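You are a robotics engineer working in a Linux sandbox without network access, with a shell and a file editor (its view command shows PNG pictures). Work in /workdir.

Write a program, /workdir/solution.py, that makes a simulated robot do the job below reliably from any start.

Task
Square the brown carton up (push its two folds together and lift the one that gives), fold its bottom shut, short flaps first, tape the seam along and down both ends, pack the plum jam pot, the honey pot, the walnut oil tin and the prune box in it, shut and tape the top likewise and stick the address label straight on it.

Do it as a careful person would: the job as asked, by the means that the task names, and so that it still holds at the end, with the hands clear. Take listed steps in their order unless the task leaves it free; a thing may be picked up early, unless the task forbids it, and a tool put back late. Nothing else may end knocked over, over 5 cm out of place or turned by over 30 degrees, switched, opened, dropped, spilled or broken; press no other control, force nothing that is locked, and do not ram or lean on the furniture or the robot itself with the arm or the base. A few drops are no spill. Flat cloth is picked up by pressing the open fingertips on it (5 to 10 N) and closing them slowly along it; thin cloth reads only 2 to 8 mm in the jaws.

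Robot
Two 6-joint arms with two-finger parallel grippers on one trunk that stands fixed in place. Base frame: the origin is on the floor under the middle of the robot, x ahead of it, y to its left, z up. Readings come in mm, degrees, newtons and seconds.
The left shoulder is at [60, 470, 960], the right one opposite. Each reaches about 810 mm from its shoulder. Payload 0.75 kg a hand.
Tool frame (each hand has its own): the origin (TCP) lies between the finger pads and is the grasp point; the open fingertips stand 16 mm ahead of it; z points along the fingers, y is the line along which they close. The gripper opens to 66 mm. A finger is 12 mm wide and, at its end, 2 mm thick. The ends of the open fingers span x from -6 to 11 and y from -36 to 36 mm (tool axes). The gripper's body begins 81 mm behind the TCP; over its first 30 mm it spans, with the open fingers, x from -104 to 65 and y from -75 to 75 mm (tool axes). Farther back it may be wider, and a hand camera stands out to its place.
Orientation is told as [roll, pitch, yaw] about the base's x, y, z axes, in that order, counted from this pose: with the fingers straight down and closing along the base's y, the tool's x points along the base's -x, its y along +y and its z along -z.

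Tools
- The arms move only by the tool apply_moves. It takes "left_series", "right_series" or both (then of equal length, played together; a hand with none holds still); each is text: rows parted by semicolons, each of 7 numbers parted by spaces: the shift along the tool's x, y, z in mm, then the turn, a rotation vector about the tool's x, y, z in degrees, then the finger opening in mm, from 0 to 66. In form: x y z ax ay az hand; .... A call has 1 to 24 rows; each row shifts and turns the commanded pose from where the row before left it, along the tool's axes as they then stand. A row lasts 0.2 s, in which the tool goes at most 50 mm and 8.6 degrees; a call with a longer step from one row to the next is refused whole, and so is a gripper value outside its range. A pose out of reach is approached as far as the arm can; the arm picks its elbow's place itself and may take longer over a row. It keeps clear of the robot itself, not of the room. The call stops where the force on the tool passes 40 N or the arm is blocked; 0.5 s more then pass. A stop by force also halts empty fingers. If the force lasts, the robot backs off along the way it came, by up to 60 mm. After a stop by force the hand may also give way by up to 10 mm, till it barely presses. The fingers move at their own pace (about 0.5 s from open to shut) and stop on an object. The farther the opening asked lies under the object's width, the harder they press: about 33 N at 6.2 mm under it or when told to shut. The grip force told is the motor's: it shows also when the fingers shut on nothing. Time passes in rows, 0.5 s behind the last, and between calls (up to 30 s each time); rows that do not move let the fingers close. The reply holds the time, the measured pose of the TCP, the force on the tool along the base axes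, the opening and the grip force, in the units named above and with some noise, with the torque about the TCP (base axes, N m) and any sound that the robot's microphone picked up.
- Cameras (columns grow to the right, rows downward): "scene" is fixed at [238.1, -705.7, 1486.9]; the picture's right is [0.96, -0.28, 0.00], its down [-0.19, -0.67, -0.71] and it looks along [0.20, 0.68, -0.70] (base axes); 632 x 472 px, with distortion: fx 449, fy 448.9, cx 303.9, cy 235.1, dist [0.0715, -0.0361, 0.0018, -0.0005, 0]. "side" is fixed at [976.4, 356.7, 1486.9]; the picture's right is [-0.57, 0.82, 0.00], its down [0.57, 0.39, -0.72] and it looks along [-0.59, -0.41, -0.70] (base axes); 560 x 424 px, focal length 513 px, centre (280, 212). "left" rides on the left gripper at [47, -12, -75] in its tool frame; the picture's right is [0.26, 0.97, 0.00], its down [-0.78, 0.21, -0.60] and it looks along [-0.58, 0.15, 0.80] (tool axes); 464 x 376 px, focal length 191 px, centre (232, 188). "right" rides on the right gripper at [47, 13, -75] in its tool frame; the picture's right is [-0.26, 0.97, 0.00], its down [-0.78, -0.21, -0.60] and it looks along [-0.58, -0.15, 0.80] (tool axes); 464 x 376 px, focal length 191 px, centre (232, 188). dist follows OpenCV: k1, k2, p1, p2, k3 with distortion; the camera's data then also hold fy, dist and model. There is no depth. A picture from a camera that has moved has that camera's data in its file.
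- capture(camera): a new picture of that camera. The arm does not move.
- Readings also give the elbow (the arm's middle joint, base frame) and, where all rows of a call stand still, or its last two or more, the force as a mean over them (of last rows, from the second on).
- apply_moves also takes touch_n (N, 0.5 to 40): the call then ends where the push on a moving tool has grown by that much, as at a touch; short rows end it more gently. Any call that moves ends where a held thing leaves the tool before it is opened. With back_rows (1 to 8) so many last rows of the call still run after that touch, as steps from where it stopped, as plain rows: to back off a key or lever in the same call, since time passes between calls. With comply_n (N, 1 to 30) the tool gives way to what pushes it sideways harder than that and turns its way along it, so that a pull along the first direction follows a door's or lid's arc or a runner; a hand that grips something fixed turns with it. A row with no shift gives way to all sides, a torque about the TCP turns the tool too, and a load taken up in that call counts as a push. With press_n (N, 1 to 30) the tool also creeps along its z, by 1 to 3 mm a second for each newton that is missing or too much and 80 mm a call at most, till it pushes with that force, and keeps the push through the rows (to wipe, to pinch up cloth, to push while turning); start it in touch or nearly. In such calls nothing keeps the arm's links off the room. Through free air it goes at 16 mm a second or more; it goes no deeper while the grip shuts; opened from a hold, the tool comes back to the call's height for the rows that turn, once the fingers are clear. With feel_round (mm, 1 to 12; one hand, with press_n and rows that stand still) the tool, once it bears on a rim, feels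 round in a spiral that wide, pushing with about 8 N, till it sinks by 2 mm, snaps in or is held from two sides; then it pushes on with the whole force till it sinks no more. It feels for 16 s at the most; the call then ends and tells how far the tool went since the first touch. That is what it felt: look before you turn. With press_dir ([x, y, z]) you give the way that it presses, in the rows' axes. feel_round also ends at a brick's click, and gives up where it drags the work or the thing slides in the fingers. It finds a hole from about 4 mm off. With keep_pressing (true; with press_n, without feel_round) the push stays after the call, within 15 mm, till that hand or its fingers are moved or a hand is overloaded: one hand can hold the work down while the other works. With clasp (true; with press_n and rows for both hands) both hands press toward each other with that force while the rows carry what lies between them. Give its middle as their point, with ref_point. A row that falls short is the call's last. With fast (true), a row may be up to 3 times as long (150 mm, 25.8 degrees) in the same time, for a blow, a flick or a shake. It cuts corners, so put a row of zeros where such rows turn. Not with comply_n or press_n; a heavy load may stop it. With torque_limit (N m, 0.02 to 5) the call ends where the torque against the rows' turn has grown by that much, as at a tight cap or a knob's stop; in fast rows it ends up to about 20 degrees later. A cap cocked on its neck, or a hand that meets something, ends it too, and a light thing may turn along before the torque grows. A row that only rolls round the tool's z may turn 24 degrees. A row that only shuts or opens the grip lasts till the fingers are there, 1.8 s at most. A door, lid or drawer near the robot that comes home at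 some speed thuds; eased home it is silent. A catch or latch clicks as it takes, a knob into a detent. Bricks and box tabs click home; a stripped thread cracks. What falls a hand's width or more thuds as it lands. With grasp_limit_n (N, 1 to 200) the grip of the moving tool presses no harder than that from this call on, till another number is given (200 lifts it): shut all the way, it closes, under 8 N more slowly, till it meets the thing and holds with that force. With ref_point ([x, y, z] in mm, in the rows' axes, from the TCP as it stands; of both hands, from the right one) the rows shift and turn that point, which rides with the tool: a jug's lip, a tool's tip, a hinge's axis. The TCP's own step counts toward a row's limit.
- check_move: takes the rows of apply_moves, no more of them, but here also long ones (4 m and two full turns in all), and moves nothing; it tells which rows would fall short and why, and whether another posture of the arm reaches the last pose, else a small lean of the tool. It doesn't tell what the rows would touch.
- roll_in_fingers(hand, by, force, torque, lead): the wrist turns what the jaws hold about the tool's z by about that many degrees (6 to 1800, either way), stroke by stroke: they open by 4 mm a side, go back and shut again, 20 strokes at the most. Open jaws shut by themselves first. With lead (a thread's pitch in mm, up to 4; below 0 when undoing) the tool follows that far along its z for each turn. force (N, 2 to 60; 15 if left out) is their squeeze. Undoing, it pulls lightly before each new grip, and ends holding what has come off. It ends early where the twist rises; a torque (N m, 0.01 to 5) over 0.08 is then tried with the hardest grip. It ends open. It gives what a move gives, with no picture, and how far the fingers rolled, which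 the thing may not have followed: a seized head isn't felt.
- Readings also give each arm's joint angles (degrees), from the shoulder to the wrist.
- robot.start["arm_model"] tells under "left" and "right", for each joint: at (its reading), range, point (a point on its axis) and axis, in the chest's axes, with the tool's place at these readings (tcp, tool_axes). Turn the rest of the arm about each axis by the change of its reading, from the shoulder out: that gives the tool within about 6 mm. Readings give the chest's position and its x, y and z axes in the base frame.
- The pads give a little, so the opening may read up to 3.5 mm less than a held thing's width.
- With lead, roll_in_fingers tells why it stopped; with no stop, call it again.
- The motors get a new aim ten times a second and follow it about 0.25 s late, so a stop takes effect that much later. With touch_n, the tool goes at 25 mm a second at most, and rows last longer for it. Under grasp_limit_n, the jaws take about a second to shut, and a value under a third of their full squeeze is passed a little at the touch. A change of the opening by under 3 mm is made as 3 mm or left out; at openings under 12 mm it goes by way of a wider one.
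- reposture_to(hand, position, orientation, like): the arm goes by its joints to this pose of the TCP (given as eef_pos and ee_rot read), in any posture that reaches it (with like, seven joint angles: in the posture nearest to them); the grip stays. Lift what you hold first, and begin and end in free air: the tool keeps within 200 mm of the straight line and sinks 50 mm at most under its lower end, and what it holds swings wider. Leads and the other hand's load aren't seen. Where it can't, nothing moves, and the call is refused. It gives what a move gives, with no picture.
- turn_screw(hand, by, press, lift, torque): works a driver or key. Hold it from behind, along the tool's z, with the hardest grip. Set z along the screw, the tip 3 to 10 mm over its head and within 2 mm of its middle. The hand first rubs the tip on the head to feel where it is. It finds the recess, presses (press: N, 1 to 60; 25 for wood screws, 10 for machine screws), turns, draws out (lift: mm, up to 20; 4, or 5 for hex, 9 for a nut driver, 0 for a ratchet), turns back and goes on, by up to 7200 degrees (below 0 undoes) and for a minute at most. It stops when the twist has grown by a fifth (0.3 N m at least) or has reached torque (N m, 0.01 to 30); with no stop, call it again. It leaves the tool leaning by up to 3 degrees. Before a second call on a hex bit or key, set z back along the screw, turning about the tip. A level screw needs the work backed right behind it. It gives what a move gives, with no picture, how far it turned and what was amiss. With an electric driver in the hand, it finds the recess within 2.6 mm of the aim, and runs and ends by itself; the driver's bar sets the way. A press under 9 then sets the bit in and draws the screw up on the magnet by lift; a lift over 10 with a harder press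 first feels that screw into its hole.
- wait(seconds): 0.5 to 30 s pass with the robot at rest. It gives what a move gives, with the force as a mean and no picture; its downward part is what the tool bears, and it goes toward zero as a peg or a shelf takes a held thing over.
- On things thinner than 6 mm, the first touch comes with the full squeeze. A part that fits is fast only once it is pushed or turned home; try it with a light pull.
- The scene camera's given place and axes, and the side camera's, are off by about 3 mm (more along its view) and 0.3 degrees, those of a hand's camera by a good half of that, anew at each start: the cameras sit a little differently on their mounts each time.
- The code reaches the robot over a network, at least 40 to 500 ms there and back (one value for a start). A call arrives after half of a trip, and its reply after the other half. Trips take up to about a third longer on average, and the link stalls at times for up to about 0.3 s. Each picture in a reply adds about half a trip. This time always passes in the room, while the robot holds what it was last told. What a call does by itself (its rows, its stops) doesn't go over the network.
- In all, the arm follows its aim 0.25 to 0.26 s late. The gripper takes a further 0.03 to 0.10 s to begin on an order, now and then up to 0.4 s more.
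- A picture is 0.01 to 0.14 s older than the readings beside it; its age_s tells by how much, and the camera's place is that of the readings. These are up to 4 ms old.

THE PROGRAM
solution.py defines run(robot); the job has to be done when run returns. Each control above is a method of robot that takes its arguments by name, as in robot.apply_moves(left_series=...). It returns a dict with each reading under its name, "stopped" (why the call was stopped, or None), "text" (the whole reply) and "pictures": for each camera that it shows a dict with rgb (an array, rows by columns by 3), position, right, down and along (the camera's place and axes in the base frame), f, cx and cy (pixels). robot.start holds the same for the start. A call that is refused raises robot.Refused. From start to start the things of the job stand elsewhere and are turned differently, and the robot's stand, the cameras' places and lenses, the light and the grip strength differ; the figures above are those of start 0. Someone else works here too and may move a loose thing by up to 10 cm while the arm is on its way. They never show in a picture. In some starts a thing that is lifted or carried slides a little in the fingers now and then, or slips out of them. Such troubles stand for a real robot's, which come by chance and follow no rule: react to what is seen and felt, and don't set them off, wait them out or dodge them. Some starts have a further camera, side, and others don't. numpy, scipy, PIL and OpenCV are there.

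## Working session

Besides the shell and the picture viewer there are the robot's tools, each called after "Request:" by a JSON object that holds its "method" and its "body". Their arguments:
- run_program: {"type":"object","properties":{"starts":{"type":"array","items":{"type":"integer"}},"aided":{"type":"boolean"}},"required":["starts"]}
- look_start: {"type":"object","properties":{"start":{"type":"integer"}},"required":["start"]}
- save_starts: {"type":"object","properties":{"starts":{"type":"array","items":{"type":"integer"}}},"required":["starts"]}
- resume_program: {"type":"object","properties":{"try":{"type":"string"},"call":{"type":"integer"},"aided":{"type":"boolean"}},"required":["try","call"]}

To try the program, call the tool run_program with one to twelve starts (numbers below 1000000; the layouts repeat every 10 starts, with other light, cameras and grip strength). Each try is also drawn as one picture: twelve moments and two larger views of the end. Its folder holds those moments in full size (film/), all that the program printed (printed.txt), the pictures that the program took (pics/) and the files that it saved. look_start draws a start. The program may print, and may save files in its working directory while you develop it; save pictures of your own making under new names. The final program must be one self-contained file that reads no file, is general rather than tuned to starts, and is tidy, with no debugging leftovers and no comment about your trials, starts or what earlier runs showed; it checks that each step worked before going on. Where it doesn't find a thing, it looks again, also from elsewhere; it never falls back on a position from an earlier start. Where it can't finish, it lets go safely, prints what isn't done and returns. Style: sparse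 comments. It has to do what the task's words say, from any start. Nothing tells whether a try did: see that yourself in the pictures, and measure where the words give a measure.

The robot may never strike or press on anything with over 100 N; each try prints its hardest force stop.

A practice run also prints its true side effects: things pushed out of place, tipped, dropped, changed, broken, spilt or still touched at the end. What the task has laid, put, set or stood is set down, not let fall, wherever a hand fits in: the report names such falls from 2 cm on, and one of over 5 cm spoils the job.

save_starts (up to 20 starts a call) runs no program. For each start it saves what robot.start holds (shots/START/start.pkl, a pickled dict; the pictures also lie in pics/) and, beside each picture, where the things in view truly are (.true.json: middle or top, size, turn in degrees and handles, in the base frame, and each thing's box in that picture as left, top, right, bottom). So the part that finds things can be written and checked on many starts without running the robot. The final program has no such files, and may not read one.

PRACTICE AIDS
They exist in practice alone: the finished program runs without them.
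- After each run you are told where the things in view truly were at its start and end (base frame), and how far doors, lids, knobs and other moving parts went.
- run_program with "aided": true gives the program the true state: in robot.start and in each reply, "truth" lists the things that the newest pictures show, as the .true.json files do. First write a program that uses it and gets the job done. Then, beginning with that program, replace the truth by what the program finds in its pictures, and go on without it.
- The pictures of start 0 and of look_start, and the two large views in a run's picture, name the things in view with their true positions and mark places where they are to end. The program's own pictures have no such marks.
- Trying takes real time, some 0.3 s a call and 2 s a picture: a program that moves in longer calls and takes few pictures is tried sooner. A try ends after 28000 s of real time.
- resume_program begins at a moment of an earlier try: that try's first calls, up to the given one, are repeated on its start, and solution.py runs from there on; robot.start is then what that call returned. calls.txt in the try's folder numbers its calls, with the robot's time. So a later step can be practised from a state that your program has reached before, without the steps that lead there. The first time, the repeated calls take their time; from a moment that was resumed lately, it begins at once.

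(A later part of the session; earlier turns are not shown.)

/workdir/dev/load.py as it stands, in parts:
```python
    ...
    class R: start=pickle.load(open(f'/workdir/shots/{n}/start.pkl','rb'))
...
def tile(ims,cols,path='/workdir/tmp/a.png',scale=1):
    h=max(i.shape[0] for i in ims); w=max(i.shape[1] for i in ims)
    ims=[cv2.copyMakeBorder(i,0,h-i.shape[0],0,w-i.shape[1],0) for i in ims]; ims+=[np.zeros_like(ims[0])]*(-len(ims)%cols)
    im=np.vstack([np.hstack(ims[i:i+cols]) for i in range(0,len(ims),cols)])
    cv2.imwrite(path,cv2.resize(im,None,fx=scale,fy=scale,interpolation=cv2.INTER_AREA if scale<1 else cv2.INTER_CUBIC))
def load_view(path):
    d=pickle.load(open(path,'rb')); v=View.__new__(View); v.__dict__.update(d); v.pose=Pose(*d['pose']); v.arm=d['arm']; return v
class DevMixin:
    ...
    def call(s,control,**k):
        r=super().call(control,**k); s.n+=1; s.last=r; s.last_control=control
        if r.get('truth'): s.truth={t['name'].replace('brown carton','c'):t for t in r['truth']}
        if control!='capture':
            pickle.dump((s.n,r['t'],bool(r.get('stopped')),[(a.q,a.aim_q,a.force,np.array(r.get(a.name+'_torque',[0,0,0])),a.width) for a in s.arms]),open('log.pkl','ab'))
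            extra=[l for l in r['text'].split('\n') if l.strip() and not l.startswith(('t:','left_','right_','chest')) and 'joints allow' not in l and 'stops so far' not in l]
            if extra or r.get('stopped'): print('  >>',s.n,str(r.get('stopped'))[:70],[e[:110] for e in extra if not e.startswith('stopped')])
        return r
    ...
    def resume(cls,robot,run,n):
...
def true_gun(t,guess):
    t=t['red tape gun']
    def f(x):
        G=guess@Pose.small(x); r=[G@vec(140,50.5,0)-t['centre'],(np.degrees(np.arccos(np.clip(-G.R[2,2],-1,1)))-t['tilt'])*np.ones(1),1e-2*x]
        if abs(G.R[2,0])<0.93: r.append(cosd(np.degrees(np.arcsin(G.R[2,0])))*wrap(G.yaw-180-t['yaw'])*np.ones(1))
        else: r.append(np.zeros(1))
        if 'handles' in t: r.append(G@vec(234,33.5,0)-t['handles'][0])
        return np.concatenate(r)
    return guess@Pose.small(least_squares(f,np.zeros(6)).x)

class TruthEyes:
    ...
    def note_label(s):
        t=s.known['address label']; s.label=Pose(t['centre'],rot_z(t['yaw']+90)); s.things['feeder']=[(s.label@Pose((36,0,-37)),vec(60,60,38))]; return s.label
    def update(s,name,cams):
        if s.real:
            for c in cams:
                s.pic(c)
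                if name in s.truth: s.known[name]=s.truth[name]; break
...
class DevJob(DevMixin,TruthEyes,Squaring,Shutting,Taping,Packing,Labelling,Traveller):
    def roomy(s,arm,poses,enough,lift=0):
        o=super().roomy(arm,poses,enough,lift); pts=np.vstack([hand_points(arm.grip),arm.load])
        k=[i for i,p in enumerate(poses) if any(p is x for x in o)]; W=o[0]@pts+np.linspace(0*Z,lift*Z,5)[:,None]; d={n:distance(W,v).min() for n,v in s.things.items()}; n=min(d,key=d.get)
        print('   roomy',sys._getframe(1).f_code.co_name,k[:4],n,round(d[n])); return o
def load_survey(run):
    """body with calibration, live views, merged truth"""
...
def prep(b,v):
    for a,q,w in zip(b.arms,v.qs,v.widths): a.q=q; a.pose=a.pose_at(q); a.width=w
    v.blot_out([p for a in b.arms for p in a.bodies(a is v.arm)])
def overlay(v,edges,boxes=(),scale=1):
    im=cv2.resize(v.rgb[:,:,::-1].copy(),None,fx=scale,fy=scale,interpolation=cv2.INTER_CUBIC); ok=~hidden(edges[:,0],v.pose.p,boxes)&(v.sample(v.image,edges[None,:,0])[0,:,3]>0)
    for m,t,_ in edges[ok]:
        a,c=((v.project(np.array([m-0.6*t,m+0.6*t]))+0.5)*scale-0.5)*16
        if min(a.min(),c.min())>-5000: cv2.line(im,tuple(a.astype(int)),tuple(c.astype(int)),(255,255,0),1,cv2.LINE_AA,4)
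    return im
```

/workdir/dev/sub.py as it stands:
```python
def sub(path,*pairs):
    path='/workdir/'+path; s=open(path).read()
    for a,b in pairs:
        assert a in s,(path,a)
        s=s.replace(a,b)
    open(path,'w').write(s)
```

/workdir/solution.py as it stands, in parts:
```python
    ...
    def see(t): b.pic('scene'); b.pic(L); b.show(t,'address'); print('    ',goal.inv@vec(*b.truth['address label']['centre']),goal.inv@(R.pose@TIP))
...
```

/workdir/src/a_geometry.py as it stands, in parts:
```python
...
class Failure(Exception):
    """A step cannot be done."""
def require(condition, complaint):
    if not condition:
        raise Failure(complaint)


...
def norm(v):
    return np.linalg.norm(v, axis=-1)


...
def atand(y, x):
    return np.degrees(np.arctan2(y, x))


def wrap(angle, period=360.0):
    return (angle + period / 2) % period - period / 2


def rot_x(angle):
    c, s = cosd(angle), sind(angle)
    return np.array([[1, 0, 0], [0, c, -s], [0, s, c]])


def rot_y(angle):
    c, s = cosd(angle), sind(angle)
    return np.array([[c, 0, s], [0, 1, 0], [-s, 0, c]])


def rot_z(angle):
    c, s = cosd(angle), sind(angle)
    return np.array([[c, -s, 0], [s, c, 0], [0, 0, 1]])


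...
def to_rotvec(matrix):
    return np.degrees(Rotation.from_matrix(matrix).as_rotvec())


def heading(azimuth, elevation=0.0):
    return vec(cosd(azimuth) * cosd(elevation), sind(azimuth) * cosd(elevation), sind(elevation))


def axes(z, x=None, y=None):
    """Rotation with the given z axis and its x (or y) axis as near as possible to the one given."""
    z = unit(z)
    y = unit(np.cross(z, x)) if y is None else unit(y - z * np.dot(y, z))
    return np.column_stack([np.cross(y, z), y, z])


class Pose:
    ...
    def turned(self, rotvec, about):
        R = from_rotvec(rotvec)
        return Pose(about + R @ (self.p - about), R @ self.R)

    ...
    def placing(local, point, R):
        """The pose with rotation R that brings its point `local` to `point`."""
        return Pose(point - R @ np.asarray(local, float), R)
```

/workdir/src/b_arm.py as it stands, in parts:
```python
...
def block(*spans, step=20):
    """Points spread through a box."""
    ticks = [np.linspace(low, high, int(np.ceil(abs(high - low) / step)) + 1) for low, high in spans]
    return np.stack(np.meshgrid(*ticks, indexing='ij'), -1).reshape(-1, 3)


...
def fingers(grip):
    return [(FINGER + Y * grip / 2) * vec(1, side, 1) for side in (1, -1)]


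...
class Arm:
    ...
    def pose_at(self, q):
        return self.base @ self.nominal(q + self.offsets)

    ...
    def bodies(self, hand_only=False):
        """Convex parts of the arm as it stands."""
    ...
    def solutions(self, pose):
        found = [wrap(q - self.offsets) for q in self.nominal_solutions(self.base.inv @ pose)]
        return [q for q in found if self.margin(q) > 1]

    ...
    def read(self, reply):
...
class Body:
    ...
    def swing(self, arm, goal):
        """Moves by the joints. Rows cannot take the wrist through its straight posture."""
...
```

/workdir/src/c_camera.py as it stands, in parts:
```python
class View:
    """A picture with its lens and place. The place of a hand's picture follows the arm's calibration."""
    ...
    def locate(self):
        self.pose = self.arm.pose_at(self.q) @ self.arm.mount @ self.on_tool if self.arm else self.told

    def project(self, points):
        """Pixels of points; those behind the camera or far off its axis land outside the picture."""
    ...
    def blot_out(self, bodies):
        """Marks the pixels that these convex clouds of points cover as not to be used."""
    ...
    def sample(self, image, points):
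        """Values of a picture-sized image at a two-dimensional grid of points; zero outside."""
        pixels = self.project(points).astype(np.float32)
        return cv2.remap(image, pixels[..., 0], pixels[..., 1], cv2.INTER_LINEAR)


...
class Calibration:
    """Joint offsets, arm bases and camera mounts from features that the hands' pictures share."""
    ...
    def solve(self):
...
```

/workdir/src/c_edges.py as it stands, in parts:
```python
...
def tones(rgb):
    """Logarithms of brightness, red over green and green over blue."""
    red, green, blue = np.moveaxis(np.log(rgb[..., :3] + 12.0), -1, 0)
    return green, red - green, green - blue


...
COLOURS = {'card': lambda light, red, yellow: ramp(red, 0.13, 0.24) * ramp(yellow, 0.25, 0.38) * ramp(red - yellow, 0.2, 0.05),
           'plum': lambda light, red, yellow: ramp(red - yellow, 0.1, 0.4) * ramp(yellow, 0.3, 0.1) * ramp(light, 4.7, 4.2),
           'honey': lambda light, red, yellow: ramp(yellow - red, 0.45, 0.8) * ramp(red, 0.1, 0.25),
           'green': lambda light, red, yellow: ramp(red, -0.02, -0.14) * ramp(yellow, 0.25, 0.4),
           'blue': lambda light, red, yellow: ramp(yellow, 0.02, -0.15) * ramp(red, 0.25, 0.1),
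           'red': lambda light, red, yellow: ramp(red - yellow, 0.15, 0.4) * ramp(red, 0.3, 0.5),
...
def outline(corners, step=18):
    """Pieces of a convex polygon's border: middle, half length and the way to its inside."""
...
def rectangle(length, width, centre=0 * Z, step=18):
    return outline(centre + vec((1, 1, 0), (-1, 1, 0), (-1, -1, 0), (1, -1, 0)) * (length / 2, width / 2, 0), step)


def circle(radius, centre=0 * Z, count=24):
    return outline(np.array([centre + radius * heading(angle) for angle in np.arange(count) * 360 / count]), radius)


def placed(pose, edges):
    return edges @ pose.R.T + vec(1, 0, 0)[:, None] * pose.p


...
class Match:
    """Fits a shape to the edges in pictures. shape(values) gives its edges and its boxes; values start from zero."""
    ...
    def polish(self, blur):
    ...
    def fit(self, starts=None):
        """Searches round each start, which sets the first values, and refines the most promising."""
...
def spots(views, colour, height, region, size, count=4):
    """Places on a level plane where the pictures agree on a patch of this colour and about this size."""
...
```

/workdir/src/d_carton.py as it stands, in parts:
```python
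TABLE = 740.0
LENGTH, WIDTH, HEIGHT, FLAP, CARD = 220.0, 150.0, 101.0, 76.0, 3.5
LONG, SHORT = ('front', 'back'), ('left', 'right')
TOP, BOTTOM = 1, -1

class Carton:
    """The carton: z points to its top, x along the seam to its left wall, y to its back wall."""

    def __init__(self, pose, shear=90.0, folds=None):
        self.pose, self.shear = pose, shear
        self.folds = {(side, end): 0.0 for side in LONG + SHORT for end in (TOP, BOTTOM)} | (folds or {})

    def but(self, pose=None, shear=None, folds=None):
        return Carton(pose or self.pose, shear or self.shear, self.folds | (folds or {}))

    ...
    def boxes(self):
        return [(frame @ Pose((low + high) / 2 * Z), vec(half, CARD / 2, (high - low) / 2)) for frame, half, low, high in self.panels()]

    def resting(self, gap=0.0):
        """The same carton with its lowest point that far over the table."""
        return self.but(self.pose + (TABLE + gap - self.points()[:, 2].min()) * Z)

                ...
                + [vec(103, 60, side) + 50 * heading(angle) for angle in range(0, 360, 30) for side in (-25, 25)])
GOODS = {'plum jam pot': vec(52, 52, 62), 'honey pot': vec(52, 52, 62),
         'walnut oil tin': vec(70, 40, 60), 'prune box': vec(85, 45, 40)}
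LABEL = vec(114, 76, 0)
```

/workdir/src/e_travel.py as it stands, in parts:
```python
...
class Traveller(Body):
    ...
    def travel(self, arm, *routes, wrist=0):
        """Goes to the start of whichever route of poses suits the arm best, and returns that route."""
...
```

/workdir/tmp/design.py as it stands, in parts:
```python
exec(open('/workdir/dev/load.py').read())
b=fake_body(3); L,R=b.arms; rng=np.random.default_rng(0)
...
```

View /workdir/tmp/a.png

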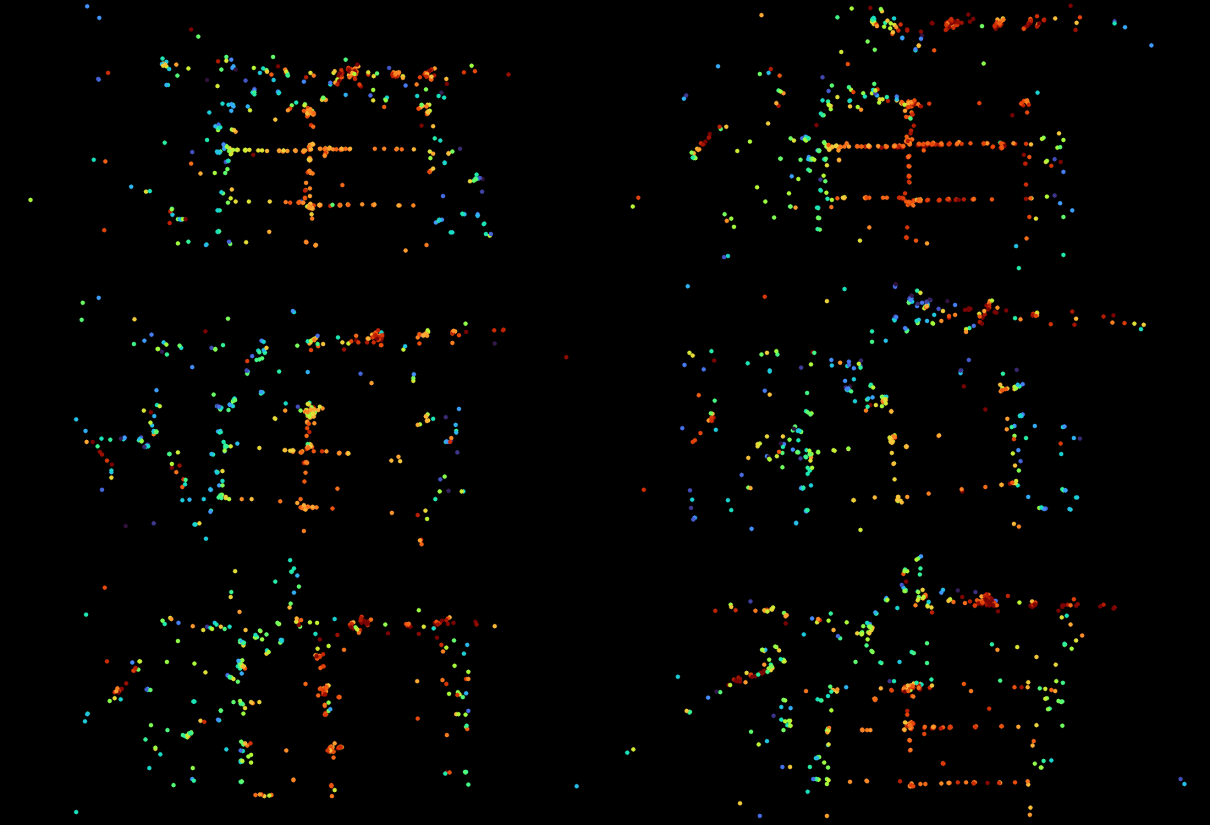

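```bash
cd /workdir; python - <<'E'
exec(open('/workdir/dev/sub.py').read())
sub('src/d_carton.py',
('''    def resting(self, gap=0.0):''','''    def edges(self, like):
        """The outer edges, without the creases that lie flat in the carton `like`."""
        pieces = []
        for side in LONG + SHORT:
            wall, flap = PANEL_EDGES[side in LONG]
            bent = [abs(like.folds[side, TOP]) > 18, abs(like.folds[side, BOTTOM]) > 18, like.shear > 18 or side in SHORT]
            pieces += [placed(self.wall(side), edges) for edges, shown in zip(wall, bent) if shown]
            pieces += [placed(self.flap(side, end), flap) for end in (TOP, BOTTOM)]
        return np.vstack(pieces)

    def resting(self, gap=0.0):'''),
('''class Carton:
''','''def panel_edges(width):
    """A wall's creases at its top, its bottom and one side, and a flap's free edges."""
    flat = lambda half, low, high: outline(vec((half, 0, low), (half, 0, high), (-half, 0, high), (-half, 0, low)) - CARD / 2 * Y, 25)
    wall, flap = flat(width / 2 + CARD, -HEIGHT / 2 - 1, HEIGHT / 2 + 1), flat(width / 2 - 3, 0, FLAP)
    return [wall[wall[:, 2] @ inward > 0.5] for inward in (-Z, Z, -X)], flap[flap[:, 2, 2] < 0.5]


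PANEL_EDGES = [panel_edges(WIDTH), panel_edges(LENGTH)]


class Carton:
'''))
sub('src/c_edges.py',('''def placed(pose''','''def cuboid(size, centre):
    """Edges and box of a block."""
    faces = [rectangle(*size[:2], centre + side * size[2] / 2 * Z) for side in (1, -1)]
    return np.vstack(faces), [(Pose(centre), size / 2)]


def placed(pose'''))
E
cat > src/f_sight.py <<'E'
SURVEY = vec((-5, 1, 118, 41, 67, -44), (21, 16, 85, 27, 51, -130), (53, -12, 132, -68, 45, -104), (61, 18, 88, -47, 52, -53),
             (64, 36, 69, -53, 76, -74), (68, 9, 95, -41, 70, -13), (49, 37, 63, 6, 95, -2), (35, 31, 63, 11, 50, 81),
             (44, 36, 69, 35, 32, 118), (30, 35, 63, -9, 85, 78))


class Thing:
    """A rigid thing: its edges, the boxes that hide them, and the coloured patch on top by which it is found."""

    def __init__(self, edges, boxes, colour, patch, size, region, rest, turns, gate='any'):
        self.edges, self.boxes, self.colour, self.patch, self.size = edges, boxes, colour, patch, size
        self.region, self.rest, self.turns, self.gate = region, rest, turns, gate

    def at(self, pose):
        return placed(pose, self.edges), [(pose @ frame, half) for frame, half in self.boxes]

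    def tint(self, views, pose):
        """How well the patch has its colour, in the picture that shows that best."""
        points = pose @ (self.patch + block(*[(-0.3 * self.size, 0.3 * self.size)] * 2, (0, 0), step=3))[None]
        seen = [view.sample(view.image, points) for view in views]
        return max((COLOURS[self.colour](*tones(each)) * (each[..., 3] > 250)).mean() for each in seen)

    def refine(self, views, pose, turns=(0,), rise=0.5):
        moved = lambda values: (pose + vec(*values[:2], values[3])).turned(values[2] * Z, pose @ self.patch + vec(*values[:2], 0))
        spread = (6, 6, 8 if len(self.turns) > 1 else 0.1, rise)
        match = Match(views, lambda values: self.at(moved(values)), spread, self.gate).fit([(0, 0, turn) for turn in turns])
        match.pose = moved(match.values)
        match.good = match.quality > 0.5 and match.doubt[:2].max() < 1.2 and self.tint(views, match.pose) > 0.3
        return match

    def find(self, views, region=None, rise=0.5):
        """The match at the first patch of the right colour that has the thing's shape."""
        height = (self.rest @ self.patch)[2]
        for spot in spots(views, self.colour, height, region or self.region, self.size):
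            match = self.refine(views, Pose.placing(self.patch, spot, self.rest.R), self.turns, rise)
            if match.good:
                return match
        return None


def package(name, colour):
    size, region, rest = GOODS[name], ((290, 700), (90, 500)), Pose(TABLE * Z)
    top = size[2] * Z
    if 'pot' in name:
        return Thing(np.vstack([circle(25, top - Z, 16), circle(18.7, top, 12)]), [], colour, top, 37, region, rest, [0])
    return Thing(*cuboid(size, top / 2), colour, top, size[1], region, rest, range(0, 180, 20), colour)


HUB = vec(103, 59, -25)
HANDLE, HANDLE_BOX = cuboid(vec(120, 20, 38), vec(234, 33.5, 0))
THINGS = {'plum jam pot': package('plum jam pot', 'plum'), 'honey pot': package('honey pot', 'honey'),
          'walnut oil tin': package('walnut oil tin', 'green'), 'prune box': package('prune box', 'blue'),
          'tape gun': Thing(np.vstack([circle(37, HUB), circle(54, HUB), circle(12, HUB * Z, 8), HANDLE]),
                            HANDLE_BOX + [(Pose(HUB * (1, 1, 0)), vec(38, 38, 24))], 'red', HUB, 70, ((540, 840), (60, 320)),
                            Pose((0, 0, TABLE + 29), axes(-Z, x=Y)), range(-45, 46, 15)),
          'label': Thing(rectangle(*LABEL[:2], step=12), [], 'white', 0 * Z, 76, ((290, 640), (-500, -220)),
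                         Pose((TABLE + 75) * Z), range(-45, 46, 15), 'white')}


def carton_match(views, guess, spread, starts=None):
    """Fits the carton's place, turn, height, two tilts, shear and folds."""
    def changed(values):
        x, y, yaw, z, *tilts, shear = values[:7]
        pose = (guess.pose + vec(x, y, z)).turned(vec(*tilts, yaw), guess.pose.p + vec(x, y, z))
        return Carton(pose, guess.shear + shear, {flap: fold + change for (flap, fold), change in zip(guess.folds.items(), values[7:])})

    match = Match(views, lambda values: (changed(values).edges(guess), changed(values).boxes()), spread, 'card').fit(starts)
    match.carton = changed(match.values)
    return match


def flat_carton(x, y, yaw=0.0):
    carton = Carton(Pose(R=axes(X, x=Y)), 2)
    return carton.but(Pose((x, y, TABLE + 2), rot_z(yaw)) @ Pose(-carton.wall('front').p) @ carton.pose)
E
cat > tmp/t.py <<'E'
exec(open('/workdir/dev/load.py').read())
NM={'tape gun':'red tape gun','label':'address label'}
for n in (0,2,5,6,7,8):
    b,vs,T=load_survey(f'076_start{n}')
    for v in vs: prep(b,v)
    hv=[v for v in vs if v.arm]; A=[];B=[];rows=[]
    for name,th in THINGS.items():
        t=time.time(); m=th.find(hv,rise=3); tr=T[NM.get(name,name)]
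        if m is None: rows.append(f'{name} NONE'); continue
        p=m.pose@vec(234,33.5,0) if 'gun' in name else m.pose.p; q=vec(*(tr['handles'][0] if 'gun' in name else tr['centre']))
        dy=wrap(m.pose.yaw-tr['yaw']-(180 if 'gun' in name else 90),180)
        rows.append(f"{name[:6]} d{(p-q)[:2]} z{p[2]-th.rest.p[2]:.1f} yaw{dy*('pot' not in name):.1f} q{m.quality:.2f} n{m.support:.0f} tint{th.tint(hv,m.pose):.2f} {time.time()-t:.1f}s")
    t=time.time(); g=flat_carton(450,20); m=carton_match(hv[::2],g,[15,15,6,3]+[0.1]*11,[(x,y,0) for x in (-90,-45,0,45,90) for y in (-90,-45,0,45,90)])
    w=m.carton.wall('front'); tr=T['c']
    rows.append(f"carton d{(w.p-tr['centre'])} yaw{wrap(w.yaw-180-tr['yaw']):.1f} q{m.quality:.2f} n{m.support:.0f} {time.time()-t:.1f}s")
    print(n,*rows,sep='\n   ')
E
python tmp/t.py
```

```text
0
   plum j d[1.6 1.4] z-2.7 yaw0.0 q0.78 n259 tint0.67 0.2s
   honey  d[1.8 0.2] z-1.1 yaw0.0 q0.84 n193 tint0.65 0.2s
   walnut oil tin NONE
   prune  d[-0.4  2.6] z-3.5 yaw-0.7 q0.52 n112 tint0.77 0.4s
   tape g d[-2.6  0.9] z-3.1 yaw2.0 q0.78 n896 tint1.00 1.3s
   label d[1.3 1.4] z-0.8 yaw0.2 q0.82 n196 tint0.97 0.4s
   carton d[ 0.4  0.6 -2. ] yaw0.4 q0.75 n479 2.2s
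2
   plum j d[2.8 1.6] z1.9 yaw0.0 q0.84 n266 tint0.75 0.2s
   honey  d[3.2 0.9] z1.2 yaw-0.0 q0.84 n191 tint0.60 0.2s
   walnut oil tin NONE
   prune box NONE
   tape g d[1.9 2.3] z1.1 yaw1.1 q0.79 n883 tint1.00 1.3s
   label d[5.7 1.7] z0.3 yaw0.2 q0.83 n277 tint0.79 0.5s
   carton d[4.4 2.  0.3] yaw0.1 q0.76 n521 2.6s
5
   plum j d[-7.2  1.4] z-0.6 yaw0.0 q0.79 n218 tint0.70 0.2s
   honey  d[-7.5  0.6] z-0.3 yaw0.0 q0.84 n195 tint0.57 0.2s
   walnut oil tin NONE
   prune  d[-9.5  4.2] z-4.3 yaw1.6 q0.52 n124 tint0.73 0.5s
   tape g d[-10.3   3.1] z-2.5 yaw1.0 q0.78 n841 tint1.00 1.5s
   label d[-3.8  2.2] z-0.4 yaw0.8 q0.85 n250 tint0.85 0.5s
   carton d[-7.7  2.  -0.8] yaw0.2 q0.75 n450 2.1s
6
   plum j d[-7.1  5.6] z-2.4 yaw0.0 q0.82 n228 tint0.70 0.2s
   honey  d[-7.8  4.4] z-2.3 yaw0.0 q0.78 n189 tint0.47 0.2s
   walnut oil tin NONE
   prune box NONE
   tape g d[-8.5  8.3] z-3.6 yaw2.2 q0.76 n850 tint1.00 1.3s
   label d[-0.4  5. ] z-0.6 yaw1.1 q0.77 n200 tint1.00 0.4s
   carton d[-5.9  5.8 -2.3] yaw0.7 q0.71 n447 2.1s
7
   plum j d[3.4 0.4] z-1.1 yaw0.0 q0.83 n210 tint0.69 0.2s
   honey  d[ 4.4 -0.9] z-0.6 yaw-0.0 q0.84 n189 tint0.49 0.2s
   walnut oil tin NONE
   prune box NONE
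   tape g d[ 2.1 -1.4] z0.1 yaw0.5 q0.77 n846 tint1.00 1.4s
   label d[-0.1 -0.7] z0.9 yaw0.0 q0.82 n231 tint0.87 0.4s
   carton d[ 1.5 -0.3  0.3] yaw-0.5 q0.75 n511 2.4s
8
   plum j d[5.2 1.1] z-0.1 yaw-0.0 q0.83 n203 tint0.69 0.2s
   honey  d[4.6 0.2] z0.1 yaw-0.0 q0.85 n193 tint0.56 0.2s
   walnut oil tin NONE
   prune box NONE
   tape g d[0.9 1.3] z2.5 yaw1.7 q0.77 n875 tint1.00 1.4s
   label d[4.9 1.5] z1.5 yaw-0.5 q0.82 n237 tint0.89 0.4s
   carton d[5.  1.5 1.3] yaw0.4 q0.74 n412 2.4s
```

```bash
cd /workdir; cat > tmp/t.py <<'E'
exec(open('/workdir/dev/load.py').read())
NM={'tape gun':'red tape gun','label':'address label'}
ims=[]
for n in (0,2,8):
    b,vs,T=load_survey(f'076_start{n}')
    for v in vs: prep(b,v)
    hv=[v for v in vs if v.arm]
    for name in ('walnut oil tin','prune box','tape gun'):
        th=THINGS[name]; th.gate='any'; m=th.find(hv,rise=3); tr=T[NM.get(name,name)]
        print(name,(m.pose.p-tr['centre'])[:2],m.pose.p[2],wrap(m.pose.yaw-tr['yaw']-90,180),m.quality)
        c=m.pose@th.patch; k=0
        for v in sorted(hv,key=lambda v:norm(v.pose.p-c)):
            if v.sample(v.image,c[None,None])[0,0,3]>0 and k<2 and n!=2:
                im=overlay(v,*th.at(m.pose),scale=3); u=(v.project(c)*3).astype(int); im=cv2.copyMakeBorder(im,180,180,180,180,0); ims.append(im[u[1]:u[1]+360,u[0]:u[0]+360]); k+=1
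tile(ims,4)
E
python tmp/t.py
```

```text
walnut oil tin [0.7 2.2] 737.3086181038701 0.4980375571477964 0.7682513580157796
prune box [0.2 2. ] 737.0257150199949 -0.6213529293943907 0.7292618397927891
tape gun [ -33.2 -144.4] 765.8574961935852 -87.97496667605651 0.7767446399037484
walnut oil tin [3.4 2.1] 740.1951902103108 -0.6844585155760541 0.750514792128274
prune box [4.2 3.6] 739.8587112705923 -0.34458392072701827 0.7766654991143379
tape gun [ -43.9 -138.3] 770.0766901754246 -88.85524770551064 0.7889717508150138
walnut oil tin [4.3 1.9] 740.1183983836737 0.18416945669203244 0.7414484120241427
prune box [4.3 2.8] 740.8598617543657 0.2151438832656538 0.7736578049970462
tape gun [ -51.  -137.9] 771.4774422299763 -88.3216437454131 0.7658887519063566
```

View /workdir/tmp/a.png

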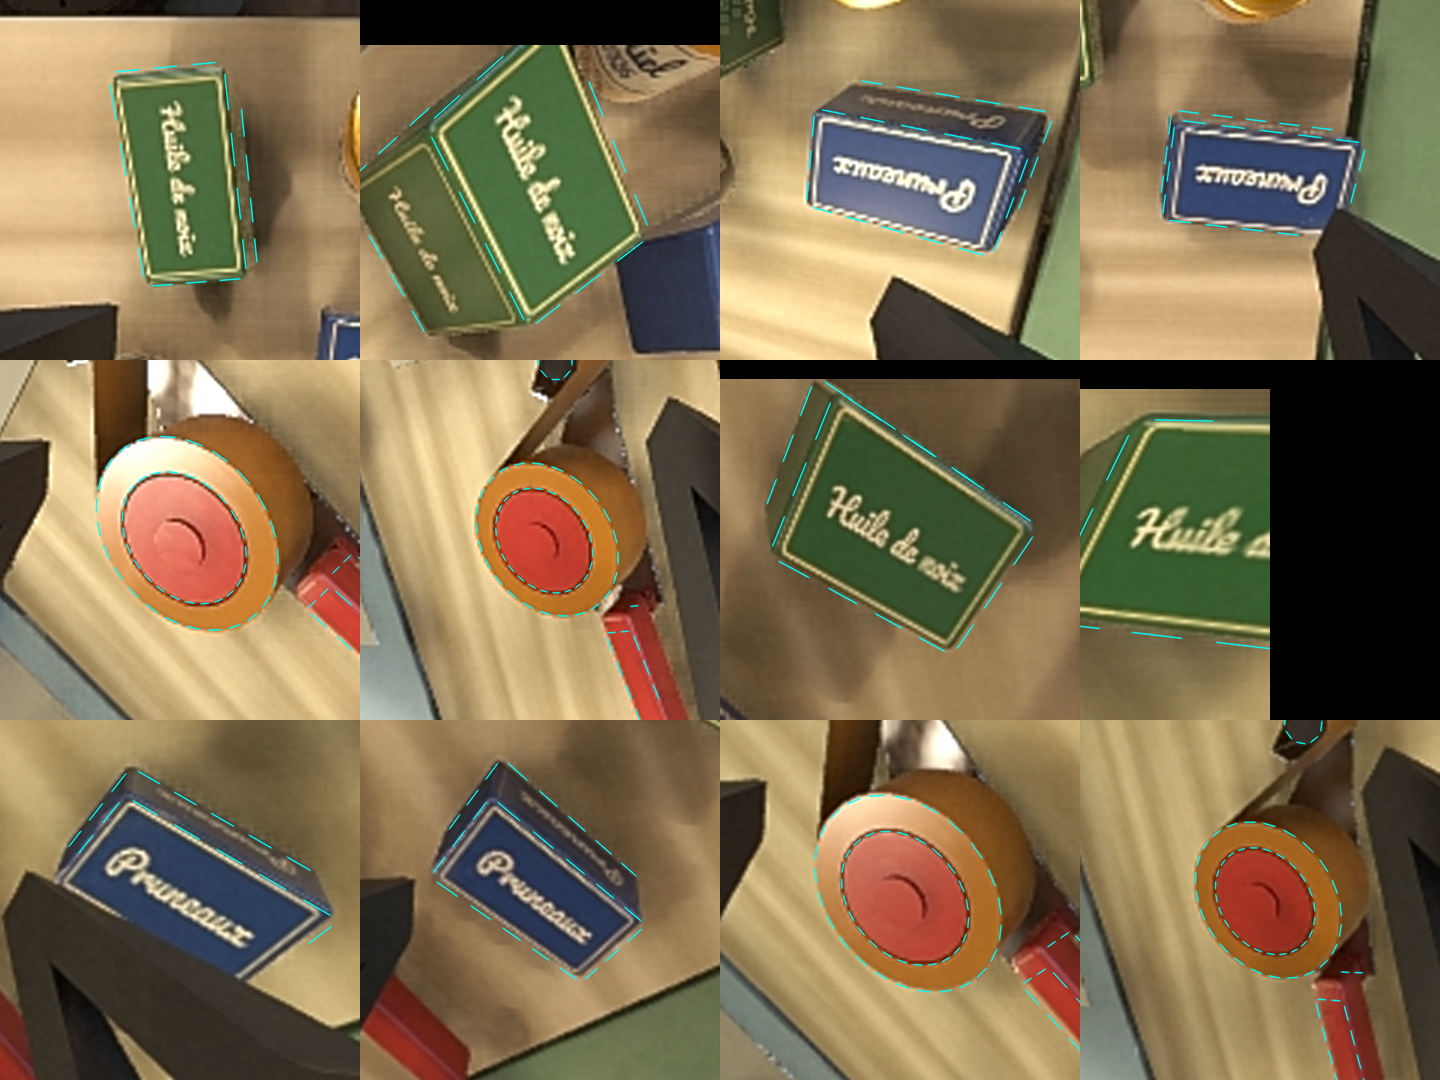

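```bash
cd /workdir; cat > tmp/t.py <<'E'
exec(open('/workdir/dev/load.py').read())
np.set_printoptions(precision=1)
x0=vec(103,59,-25,37,54,-25,12,165,294,33.5,20,38)
def model(x):
    hub=x[:3]; H,HB=cuboid(vec(120,20,38),0*Z); s=vec((x[8]-x[7])/120,x[10]/20,x[11]/38); c=vec((x[7]+x[8])/2,x[9],0); H=H*s; H[:,0]+=c
    return np.vstack([circle(x[3],hub),circle(x[4],hub),circle(x[6],x[5]*Z,8),H]),[(Pose(c),HB[0][1]*s),(Pose(hub*(1,1,0)),vec(38,38,24))]
for n in (0,2,5,6,7,8):
    b,vs,T=load_survey(f'076_start{n}')
    for v in vs: prep(b,v)
    hv=[v for v in vs if v.arm is b.left]; m=THINGS['tape gun'].find(hv,rise=3); dz=np.mean([THINGS[k].find(hv,rise=3).pose.p[2]-740 for k in ('honey pot','plum jam pot')])
    P=Pose((*m.pose.p[:2],769+dz),m.pose.R)
    def shape(v):
        G=P@Pose((v[0],v[1],0),rot_z(v[2])); e,bx=model(x0+v[3:]); return placed(G,e),[(G@f,h) for f,h in bx]
    M=Match(hv,shape,[3,3,2]+[3]*12)
    for k in (2,1.2,.8,.6): M.polish(k)
    G=P@Pose((*M.values[:2],0),rot_z(M.values[2])); t=T['red tape gun']
    print(n,x0+M.values[3:],round(M.quality,2),'yaw',round(wrap(G.yaw-180-t['yaw']),1),(Pose(t['centre'],rot_z(t['yaw']+180)@rot_x(180)).inv@vec(*t['handles'][0])))
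E
python tmp/t.py
```

```text
0 [104.7  59.1 -24.3  37.8  54.2 -25.6  12.  162.8 293.5  33.1  17.   30.1] 0.85 yaw 0.8 [ 92.9 -18.    0. ]
2 [104.7  59.1 -25.3  38.4  54.4 -26.1  12.6 163.6 293.2  33.5  17.2  31. ] 0.84 yaw 0.5 [ 94. -17.   0.]
5 [104.4  59.1 -24.   38.   54.  -25.7  12.3 163.  292.8  32.7  17.9  29.5] 0.86 yaw 0.2 [ 93.7 -15.9   0. ]
6 [104.2  58.7 -25.2  37.1  54.7 -25.6  12.3 162.1 293.2  32.9  16.   30.6] 0.81 yaw 1.3 [ 93.3 -18.4   0. ]
7 [104.5  58.2 -26.9  37.2  54.3 -27.4  12.3 162.1 293.3  33.7  17.   30.5] 0.84 yaw -0.4 [ 94.3 -17.4   0. ]
8 [104.5  57.7 -27.5  37.6  54.3 -27.7  12.2 161.9 293.5  34.   16.9  30.1] 0.84 yaw 0.5 [ 93.2 -17.9   0. ]
```

```bash
cd /workdir; cat > src/f_sight.py <<'E'
SURVEY = vec((-5, 1, 118, 41, 67, -44), (21, 16, 85, 27, 51, -130), (53, -12, 132, -68, 45, -104), (61, 18, 88, -47, 52, -53),
             (64, 36, 69, -53, 76, -74), (68, 9, 95, -41, 70, -13), (49, 37, 63, 6, 95, -2), (35, 31, 63, 11, 50, 81),
             (44, 36, 69, 35, 32, 118), (30, 35, 63, -9, 85, 78))


class Sight(Traveller):
    """Keeps track of where things are."""

    def view(self, camera, with_load=False):
        arm = {each.name: each for each in self.arms}.get(camera)
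        view = View(self.call('capture', camera=camera)['pictures'][camera], arm)
        if not arm:
            view.pose = self.fixed[camera] @ view.told
        loads = [each.pose @ each.load for each in self.arms if len(each.load) and not with_load]
        view.blot_out([part for each in self.arms for part in each.bodies(each is arm)] + loads)
        return view

    def views(self, *arms, **options):
        return [self.view(camera, **options) for camera in [*self.fixed, *(arm.name for arm in arms)]]

    def peer(self, arm, target, distance=250, attempt=0):
        """A picture of the target from above, with the target clear of the fingers."""
        toward = atand(*(target - arm.shoulder)[1::-1])
        poses = []
        for side, slope in itertools.product(np.roll((0, 50, -50), -attempt)[:2], (72, 58)):
            sight = heading(toward + side, -slope)
            for roll in range(0, 360, 45):
                camera = Pose(target - distance * sight, axes(sight, x=heading(roll)) @ rot_x(-24))
                poses.append(camera @ arm.camera.inv)
        near = lambda pose: min((norm(q - arm.aim_q) for q in arm.solutions(pose) if q[2] > 55 and q[4] * arm.aim_q[4] > 0), default=999)
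        self.travel(arm, *sorted(self.roomy(arm, poses, 50), key=near)[:4])
        self.call('wait', seconds=0.5)
        return self.view(arm.name)

    def calibrate(self):
        """Shows the bench to both hands' cameras from many sides and corrects the arms' readings by what they see."""
        views = []
        require(self.swing(self.right, SURVEY[0]), 'the right arm is blocked')
        for arm in self.arms:
            for q in SURVEY:
                require(self.swing(arm, q), f'the {arm.name} arm is blocked')
                self.call('wait', seconds=0.5)
                views.append(self.view(arm.name))
            arm.camera = views[-1].on_tool
            self.swing(arm, SURVEY[0] if arm is self.left else SURVEY[2])
        require(Calibration(self.arms, views).solve() > 0.25, 'the arms cannot be calibrated')
        return views

    def level(self, views, places, rises):
        """Shifts the arms so that things which stand on the table lie at its height."""
        terms = np.c_[np.ones(len(places)), (np.array(places)[:, :2] - (470, 0)) * np.radians(1)]
        rise, along_x, along_y = np.linalg.solve(terms.T @ terms + np.diag([0.05, 50, 50]), terms.T @ rises)
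        shift = Pose(-rise * Z).turned(vec(-along_y, along_x, 0), vec(470, 0, TABLE))
        for arm in self.arms:
            arm.base = shift @ arm.base
            arm.pose = arm.pose_at(arm.q)
        for view in views:
            view.locate()

    def align(self, camera):
        """Corrects the aim of a fixed camera by the things that the hands have found."""
        view = self.view(camera)
        parts = [THINGS[name].at(pose) for name, pose in self.places.items()] + [(self.carton.edges(self.carton), self.carton.boxes())]
        edges, boxes = np.vstack([part[0] for part in parts]), sum((part[1] for part in parts), [])
        middle = vec(470, 0, TABLE)
        frame = Pose(middle, axes(middle - view.pose.p, x=X))
        swivel = lambda values: Pose().turned(frame.R @ vec(-values[1], values[0], 0) * 57.3 / norm(middle - view.pose.p), view.pose.p)
        moved = lambda values: swivel(values) @ frame @ Pose(values[3] * Z, rot_z(values[2])) @ frame.inv
        shape = lambda values: (placed(moved(values), edges), [(moved(values) @ pose, half) for pose, half in boxes])
        match = Match([view], shape, (7, 7, 0.3, 5)).fit()
        if match.quality > 0.4 and match.support > 20:
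            self.fixed[camera] = moved(match.values).inv
        else:
            del self.fixed[camera]
        return match

    def survey(self):
        self.fixed = {camera: Pose() for camera in self.robot.start['pictures'] if camera not in ('left', 'right')}
        self.places = {}
        views = self.calibrate()
        found = {name: thing.find(views, rise=3) for name, thing in THINGS.items()}
        found = {name: match.pose for name, match in found.items() if match}
        require(found, 'nothing of the job is to be seen')
        self.level(views, [pose.p for pose in found.values()], [pose.p[2] - THINGS[name].rest.p[2] for name, pose in found.items()])
        for name, pose in found.items():
            self.note(name, THINGS[name].refine(views, pose).pose)
        self.carton = flat_carton(450, 20)
        require(self.search_carton(views[::2], self.carton, self.leeway(self.carton)), 'the flat carton is not to be seen')
        for name in THINGS:
            if name not in found:
                self.find(name)
        for camera in list(self.fixed):
            self.align(camera)

    def note(self, name, pose):
        thing = THINGS[name]
        pose = self.places[name] = Pose((*pose.p[:2], thing.rest.p[2]), pose.R)
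        self.things[name] = [(pose @ frame, half) for frame, half in thing.bulk]
        return pose

    def spot(self, name, views):
        """Finds a thing in these pictures: where it was last seen, or else anywhere on its part of the bench."""
        thing = THINGS[name]
        match = name in self.places and thing.refine(views, self.places[name])
        if not (match and match.good):
            match = thing.find(views)
        return match and self.note(name, match.pose)

    def find(self, name):
        """Goes to look for a thing, from several sides if need be."""
        thing = THINGS[name]
        arm = self.right if name == 'label' else self.left
        middle = vec(*np.mean(thing.region, 1), TABLE)
        for attempt in range(5):
            target = self.places[name] @ thing.patch if name in self.places and attempt < 3 else middle
            pose = self.spot(name, [self.peer(arm, target, 230 + 25 * attempt, attempt)])
            if pose:
                return pose
        raise Failure(f'the {name} is not to be found')

    def leeway(self, guess):
        """How far place, turn, shear and folds may be from the guess."""
        folds = [10 if fold != self.carton.folds[flap] else 0.05 if fold == 0 else 3 for flap, fold in guess.folds.items()]
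        return [9, 9, 5, 0.05 if guess.shear < 5 else 8 if guess.shear != self.carton.shear else 1.5] + folds

    def accept(self, match):
        good = match.quality > 0.45 and match.support > 15
        if good:
            self.carton = match.carton
            self.things['carton'] = self.carton.boxes()
        return good

    def search_carton(self, views, guess, leeway):
        starts = itertools.product(range(-105, 106, 42), range(-105, 106, 42), (-12, 12))
        return self.accept(carton_match(views, guess, leeway, starts))

    def look(self, guess=None):
        """Finds the carton, near where it is thought to be."""
        guess = guess or self.carton
        leeway, views = self.leeway(guess), self.views(*self.arms)
        return self.accept(carton_match(views, guess, leeway)) or self.search_carton(views, guess, leeway)
E
cat > src/d_things.py <<'E'
class Thing:
    """A rigid thing: its edges, the boxes that hide them, its bulk, and the coloured patch on top by which it is found."""

    def __init__(self, edges, boxes, bulk, colour, patch, size, region, rest, turns):
        self.edges, self.boxes, self.bulk, self.colour, self.patch, self.size = edges, boxes, bulk, colour, patch, size
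        self.region, self.rest, self.turns = region, rest, turns

    def at(self, pose):
        return placed(pose, self.edges), [(pose @ frame, half) for frame, half in self.boxes]

    def tint(self, views, pose):
        """How well the patch has its colour, in the picture that shows that best."""
        points = pose @ (self.patch + block(*[(-0.3 * self.size, 0.3 * self.size)] * 2, (0, 0), step=3))[None]
        seen = [view.sample(view.image, points) for view in views]
        return max((COLOURS[self.colour](*tones(each)) * (each[..., 3] > 250)).mean() for each in seen)

    def refine(self, views, pose, turns=(0,), rise=0.3):
        moved = lambda values: pose.turned(values[2] * Z, pose @ self.patch) + vec(*values[:2], values[3])
        pose = pose + (self.rest.p[2] - pose.p[2]) * Z
        spread = (6, 6, 8 if len(self.turns) > 1 else 0.1, rise)
        match = Match(views, lambda values: self.at(moved(values)), spread).fit([(0, 0, turn) for turn in turns])
        match.pose = moved(match.values)
        match.good = match.quality > 0.55 and match.doubt[:2].max() < 1.4 and self.tint(views, match.pose) > 0.3
        return match

    def find(self, views, rise=0.3):
        """The match at the first patch of the right colour that has the thing's shape."""
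        for spot in spots(views, self.colour, (self.rest @ self.patch)[2], self.region, self.size):
            match = self.refine(views, Pose.placing(self.patch, spot, self.rest.R), self.turns, rise)
            if match.good:
                return match
        return None


def package(name, colour):
    size, region, rest = GOODS[name], ((290, 680), (100, 500)), Pose(TABLE * Z)
    top = size[2] * Z
    edges, boxes = cuboid(size - vec(1, 1, 0), top / 2)
    if 'pot' in name:
        return Thing(np.vstack([circle(25, top - Z, 16), circle(18.7, top, 12)]), [], boxes, colour, top, 37, region, rest, [0])
    return Thing(edges, boxes, boxes, colour, top, size[1], region, rest, range(0, 180, 20))


def tape_gun():
    hub = vec(104.5, 58.7, -25.5)
    handle, boxes = cuboid(vec(131, 17, 30), vec(228, 33.3, 0))
    edges = np.vstack([circle(37.7, hub), circle(54.3, hub), circle(12.3, hub * Z, 8), handle])
    return Thing(edges, boxes + [(Pose(hub * (1, 1, 0)), vec(38, 38, 24))], [(Pose((140, 50, 0)), vec(154, 63, 29))], 'red', hub, 70,
                 ((540, 840), (60, 320)), Pose((0, 0, TABLE + 29), axes(-Z, x=Y)), range(-45, 46, 15))


THINGS = {'plum jam pot': package('plum jam pot', 'plum'), 'honey pot': package('honey pot', 'honey'),
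          'walnut oil tin': package('walnut oil tin', 'green'), 'prune box': package('prune box', 'blue'), 'tape gun': tape_gun(),
          'label': Thing(rectangle(*LABEL, step=12), [], [(Pose((15, 0, -37)), vec(72, 60, 38))], 'white', 0 * Z, 76,
                         ((290, 640), (-500, -220)), Pose((TABLE + 75) * Z), range(-45, 46, 15))}


def carton_match(views, guess, spread, starts=None):
    """Fits the carton's place, turn, shear and folds."""
    lowest = lambda carton: min(carton.wall(side).p[2] for side in LONG)

    def changed(values):
        x, y, yaw, shear = values[:4]
        folds = {flap: fold + change for (flap, fold), change in zip(guess.folds.items(), values[4:])}
        carton = Carton(Pose(guess.pose.p, rot_z(yaw) @ guess.pose.R), guess.shear + shear, folds)
        return carton.but(carton.pose + vec(x, y, lowest(guess) - lowest(carton)))

    def shape(values):
        carton = changed(values)
        return carton.edges(guess), carton.boxes()

    match = Match(views, shape, spread, 'card').fit(starts)
    match.carton = changed(match.values)
    return match


def flat_carton(x, y):
    carton = Carton(Pose(R=axes(X, x=Y)), 2)
    return carton.but(carton.pose + vec(x, y, TABLE + 2) - carton.wall('front').p)
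E
sed -i 's/^LABEL = vec(114, 76, 0)/LABEL = vec(114, 76)/' src/d_carton.py
cat > tmp/t.py <<'E'
exec(open('/workdir/dev/load.py').read())
b=DevJob.resume(None,'075_start3',263); L=b.left
for run in ('075',):
  fs=sorted(_g.glob(f'runs/{run}_start3/v*.pkl'))
  for f,f2 in zip(fs,fs[1:]):
    v=load_view(f)
    if v.arm!='left' or not 19<v.tools[0][2]<25: continue
    v.arm=L; v.widths=[t[2] for t in v.tools]; v.qs=[a.solutions(Pose(*t[:2]))[0] for a,t in zip(b.arms,v.tools)]; prep(b,v)
    T=dict(v.truth); T.update(load_view(f2).truth)
    H0=Pose((183,33.5,-3),rot_y(-42)@rot_z(180)); g=true_gun(T,L.pose@H0.inv); h=g.inv@L.pose
    hold=lambda x:Pose(H0.p+vec(x[1],x[5],x[2]),rot_z(x[4])@rot_x(x[3])@rot_y(x[0])@H0.R)
    m=Match([v],lambda x:THINGS['tape gun'].at(L.pose@hold(x).inv),(8,3,3,4,1.5,0.7)).fit([(0,),(12,),(-12,)]); H=hold(m.values)
    print(f[-8:-4],m.values,m.doubt,f'q{m.quality:.2f} n{m.support:.0f}','truth',h.p-H0.p,to_rotvec(h.R@H0.R.T),'roller diff',g.R.T@((L.pose@H.inv).p-g.p))
    if f[-8:-4] in('0220','0258'): cv2.imwrite(f'tmp/p{f[-8:-4]}.png',overlay(v,*THINGS['tape gun'].at(L.pose@H.inv),scale=1.5))
tile([cv2.imread(f'tmp/p{k}.png') for k in ('0220','0258')],2)
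E
python tmp/t.py
```

```text
0220 [ 3.3  0.6  1.9 -1.3  0.6  0.3] [2.9 1.3 2.1 1.8 0.6 0.5] q0.66 n21 truth [-2.2  0.3  5.3] [-10.4   2.8  -0.1] roller diff [-3.   1.5  7. ]
0236 [ 2.2  2.   2.  -0.2  0.9 -0.1] [3.2 1.6 2.2 1.8 0.7 0.6] q0.69 n20 truth [-0.6 -0.6  3.1] [4.1 0.7 0.5] roller diff [-2.8  1.  -6.2]
0245 [ 3.6  2.3  1.6 -2.1  0.4  0.2] [3.3 1.6 2.1 1.6 0.7 0.5] q0.78 n24 truth [ 0.3 -0.6  4.7] [0.2 1.4 0.5] roller diff [-1.7 -1.2 -5.5]
0258 [ 6.4  3.5  1.   0.  -1.   0.1] [3.  1.3 2.1 1.6 0.6 0.4] q0.71 n27 truth [ 1.9 -1.5  4.7] [ 0.2  1.3 -2.3] roller diff [ -1.7   2.9 -12.8]
0264 [ 1.9  4.7  2.8 -1.7 -0.9 -0. ] [2.9 1.5 2.1 1.6 0.6 0.5] q0.76 n26 truth [ 3.2 -1.1  4.7] [ 0.2  0.3 -1.7] roller diff [-1.9  1.7 -4.8]
0522 [ 2.5  3.   2.6 -0.8  0.   0.2] [3.6 1.6 2.4 2.  1.  0.5] q0.65 n17 truth [-0.4  0.3  5.6] [0.6 0.7 0.2] roller diff [-3.2 -0.4 -3.7]
0538 [ 2.   3.9  3.7 -0.4  0.8 -0.2] [3.1 1.6 2.1 1.8 0.7 0.6] q0.64 n18 truth [ 1.7 -0.9  6.8] [-1.   0.5  0.9] roller diff [-2.1 -1.4 -1.3]
0547 [ 3.5  4.1  3.3 -1.9  0.5  0.2] [3.3 1.6 2.1 1.6 0.7 0.5] q0.73 n24 truth [ 1.9 -0.4  6.3] [0.7 0.9 0.5] roller diff [-1.9 -0.4 -6.8]
0560 [ 6.1  5.7  2.  -0.8 -1.5 -0.1] [2.9 1.4 2.1 1.6 0.6 0.4] q0.73 n26 truth [ 3.6 -1.9  6.2] [-0.3  0.5 -2.8] roller diff [ -2.    2.1 -14.4]
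0566 [ 4.4  6.8  4.5 -0.6 -0.6  0.3] [3.2 1.5 2.1 1.6 0.6 0.5] q0.69 n24 truth [ 5.6 -1.3  7.2] [ 0.2 -0.6 -1.8] roller diff [ -0.9   2.3 -14. ]
```

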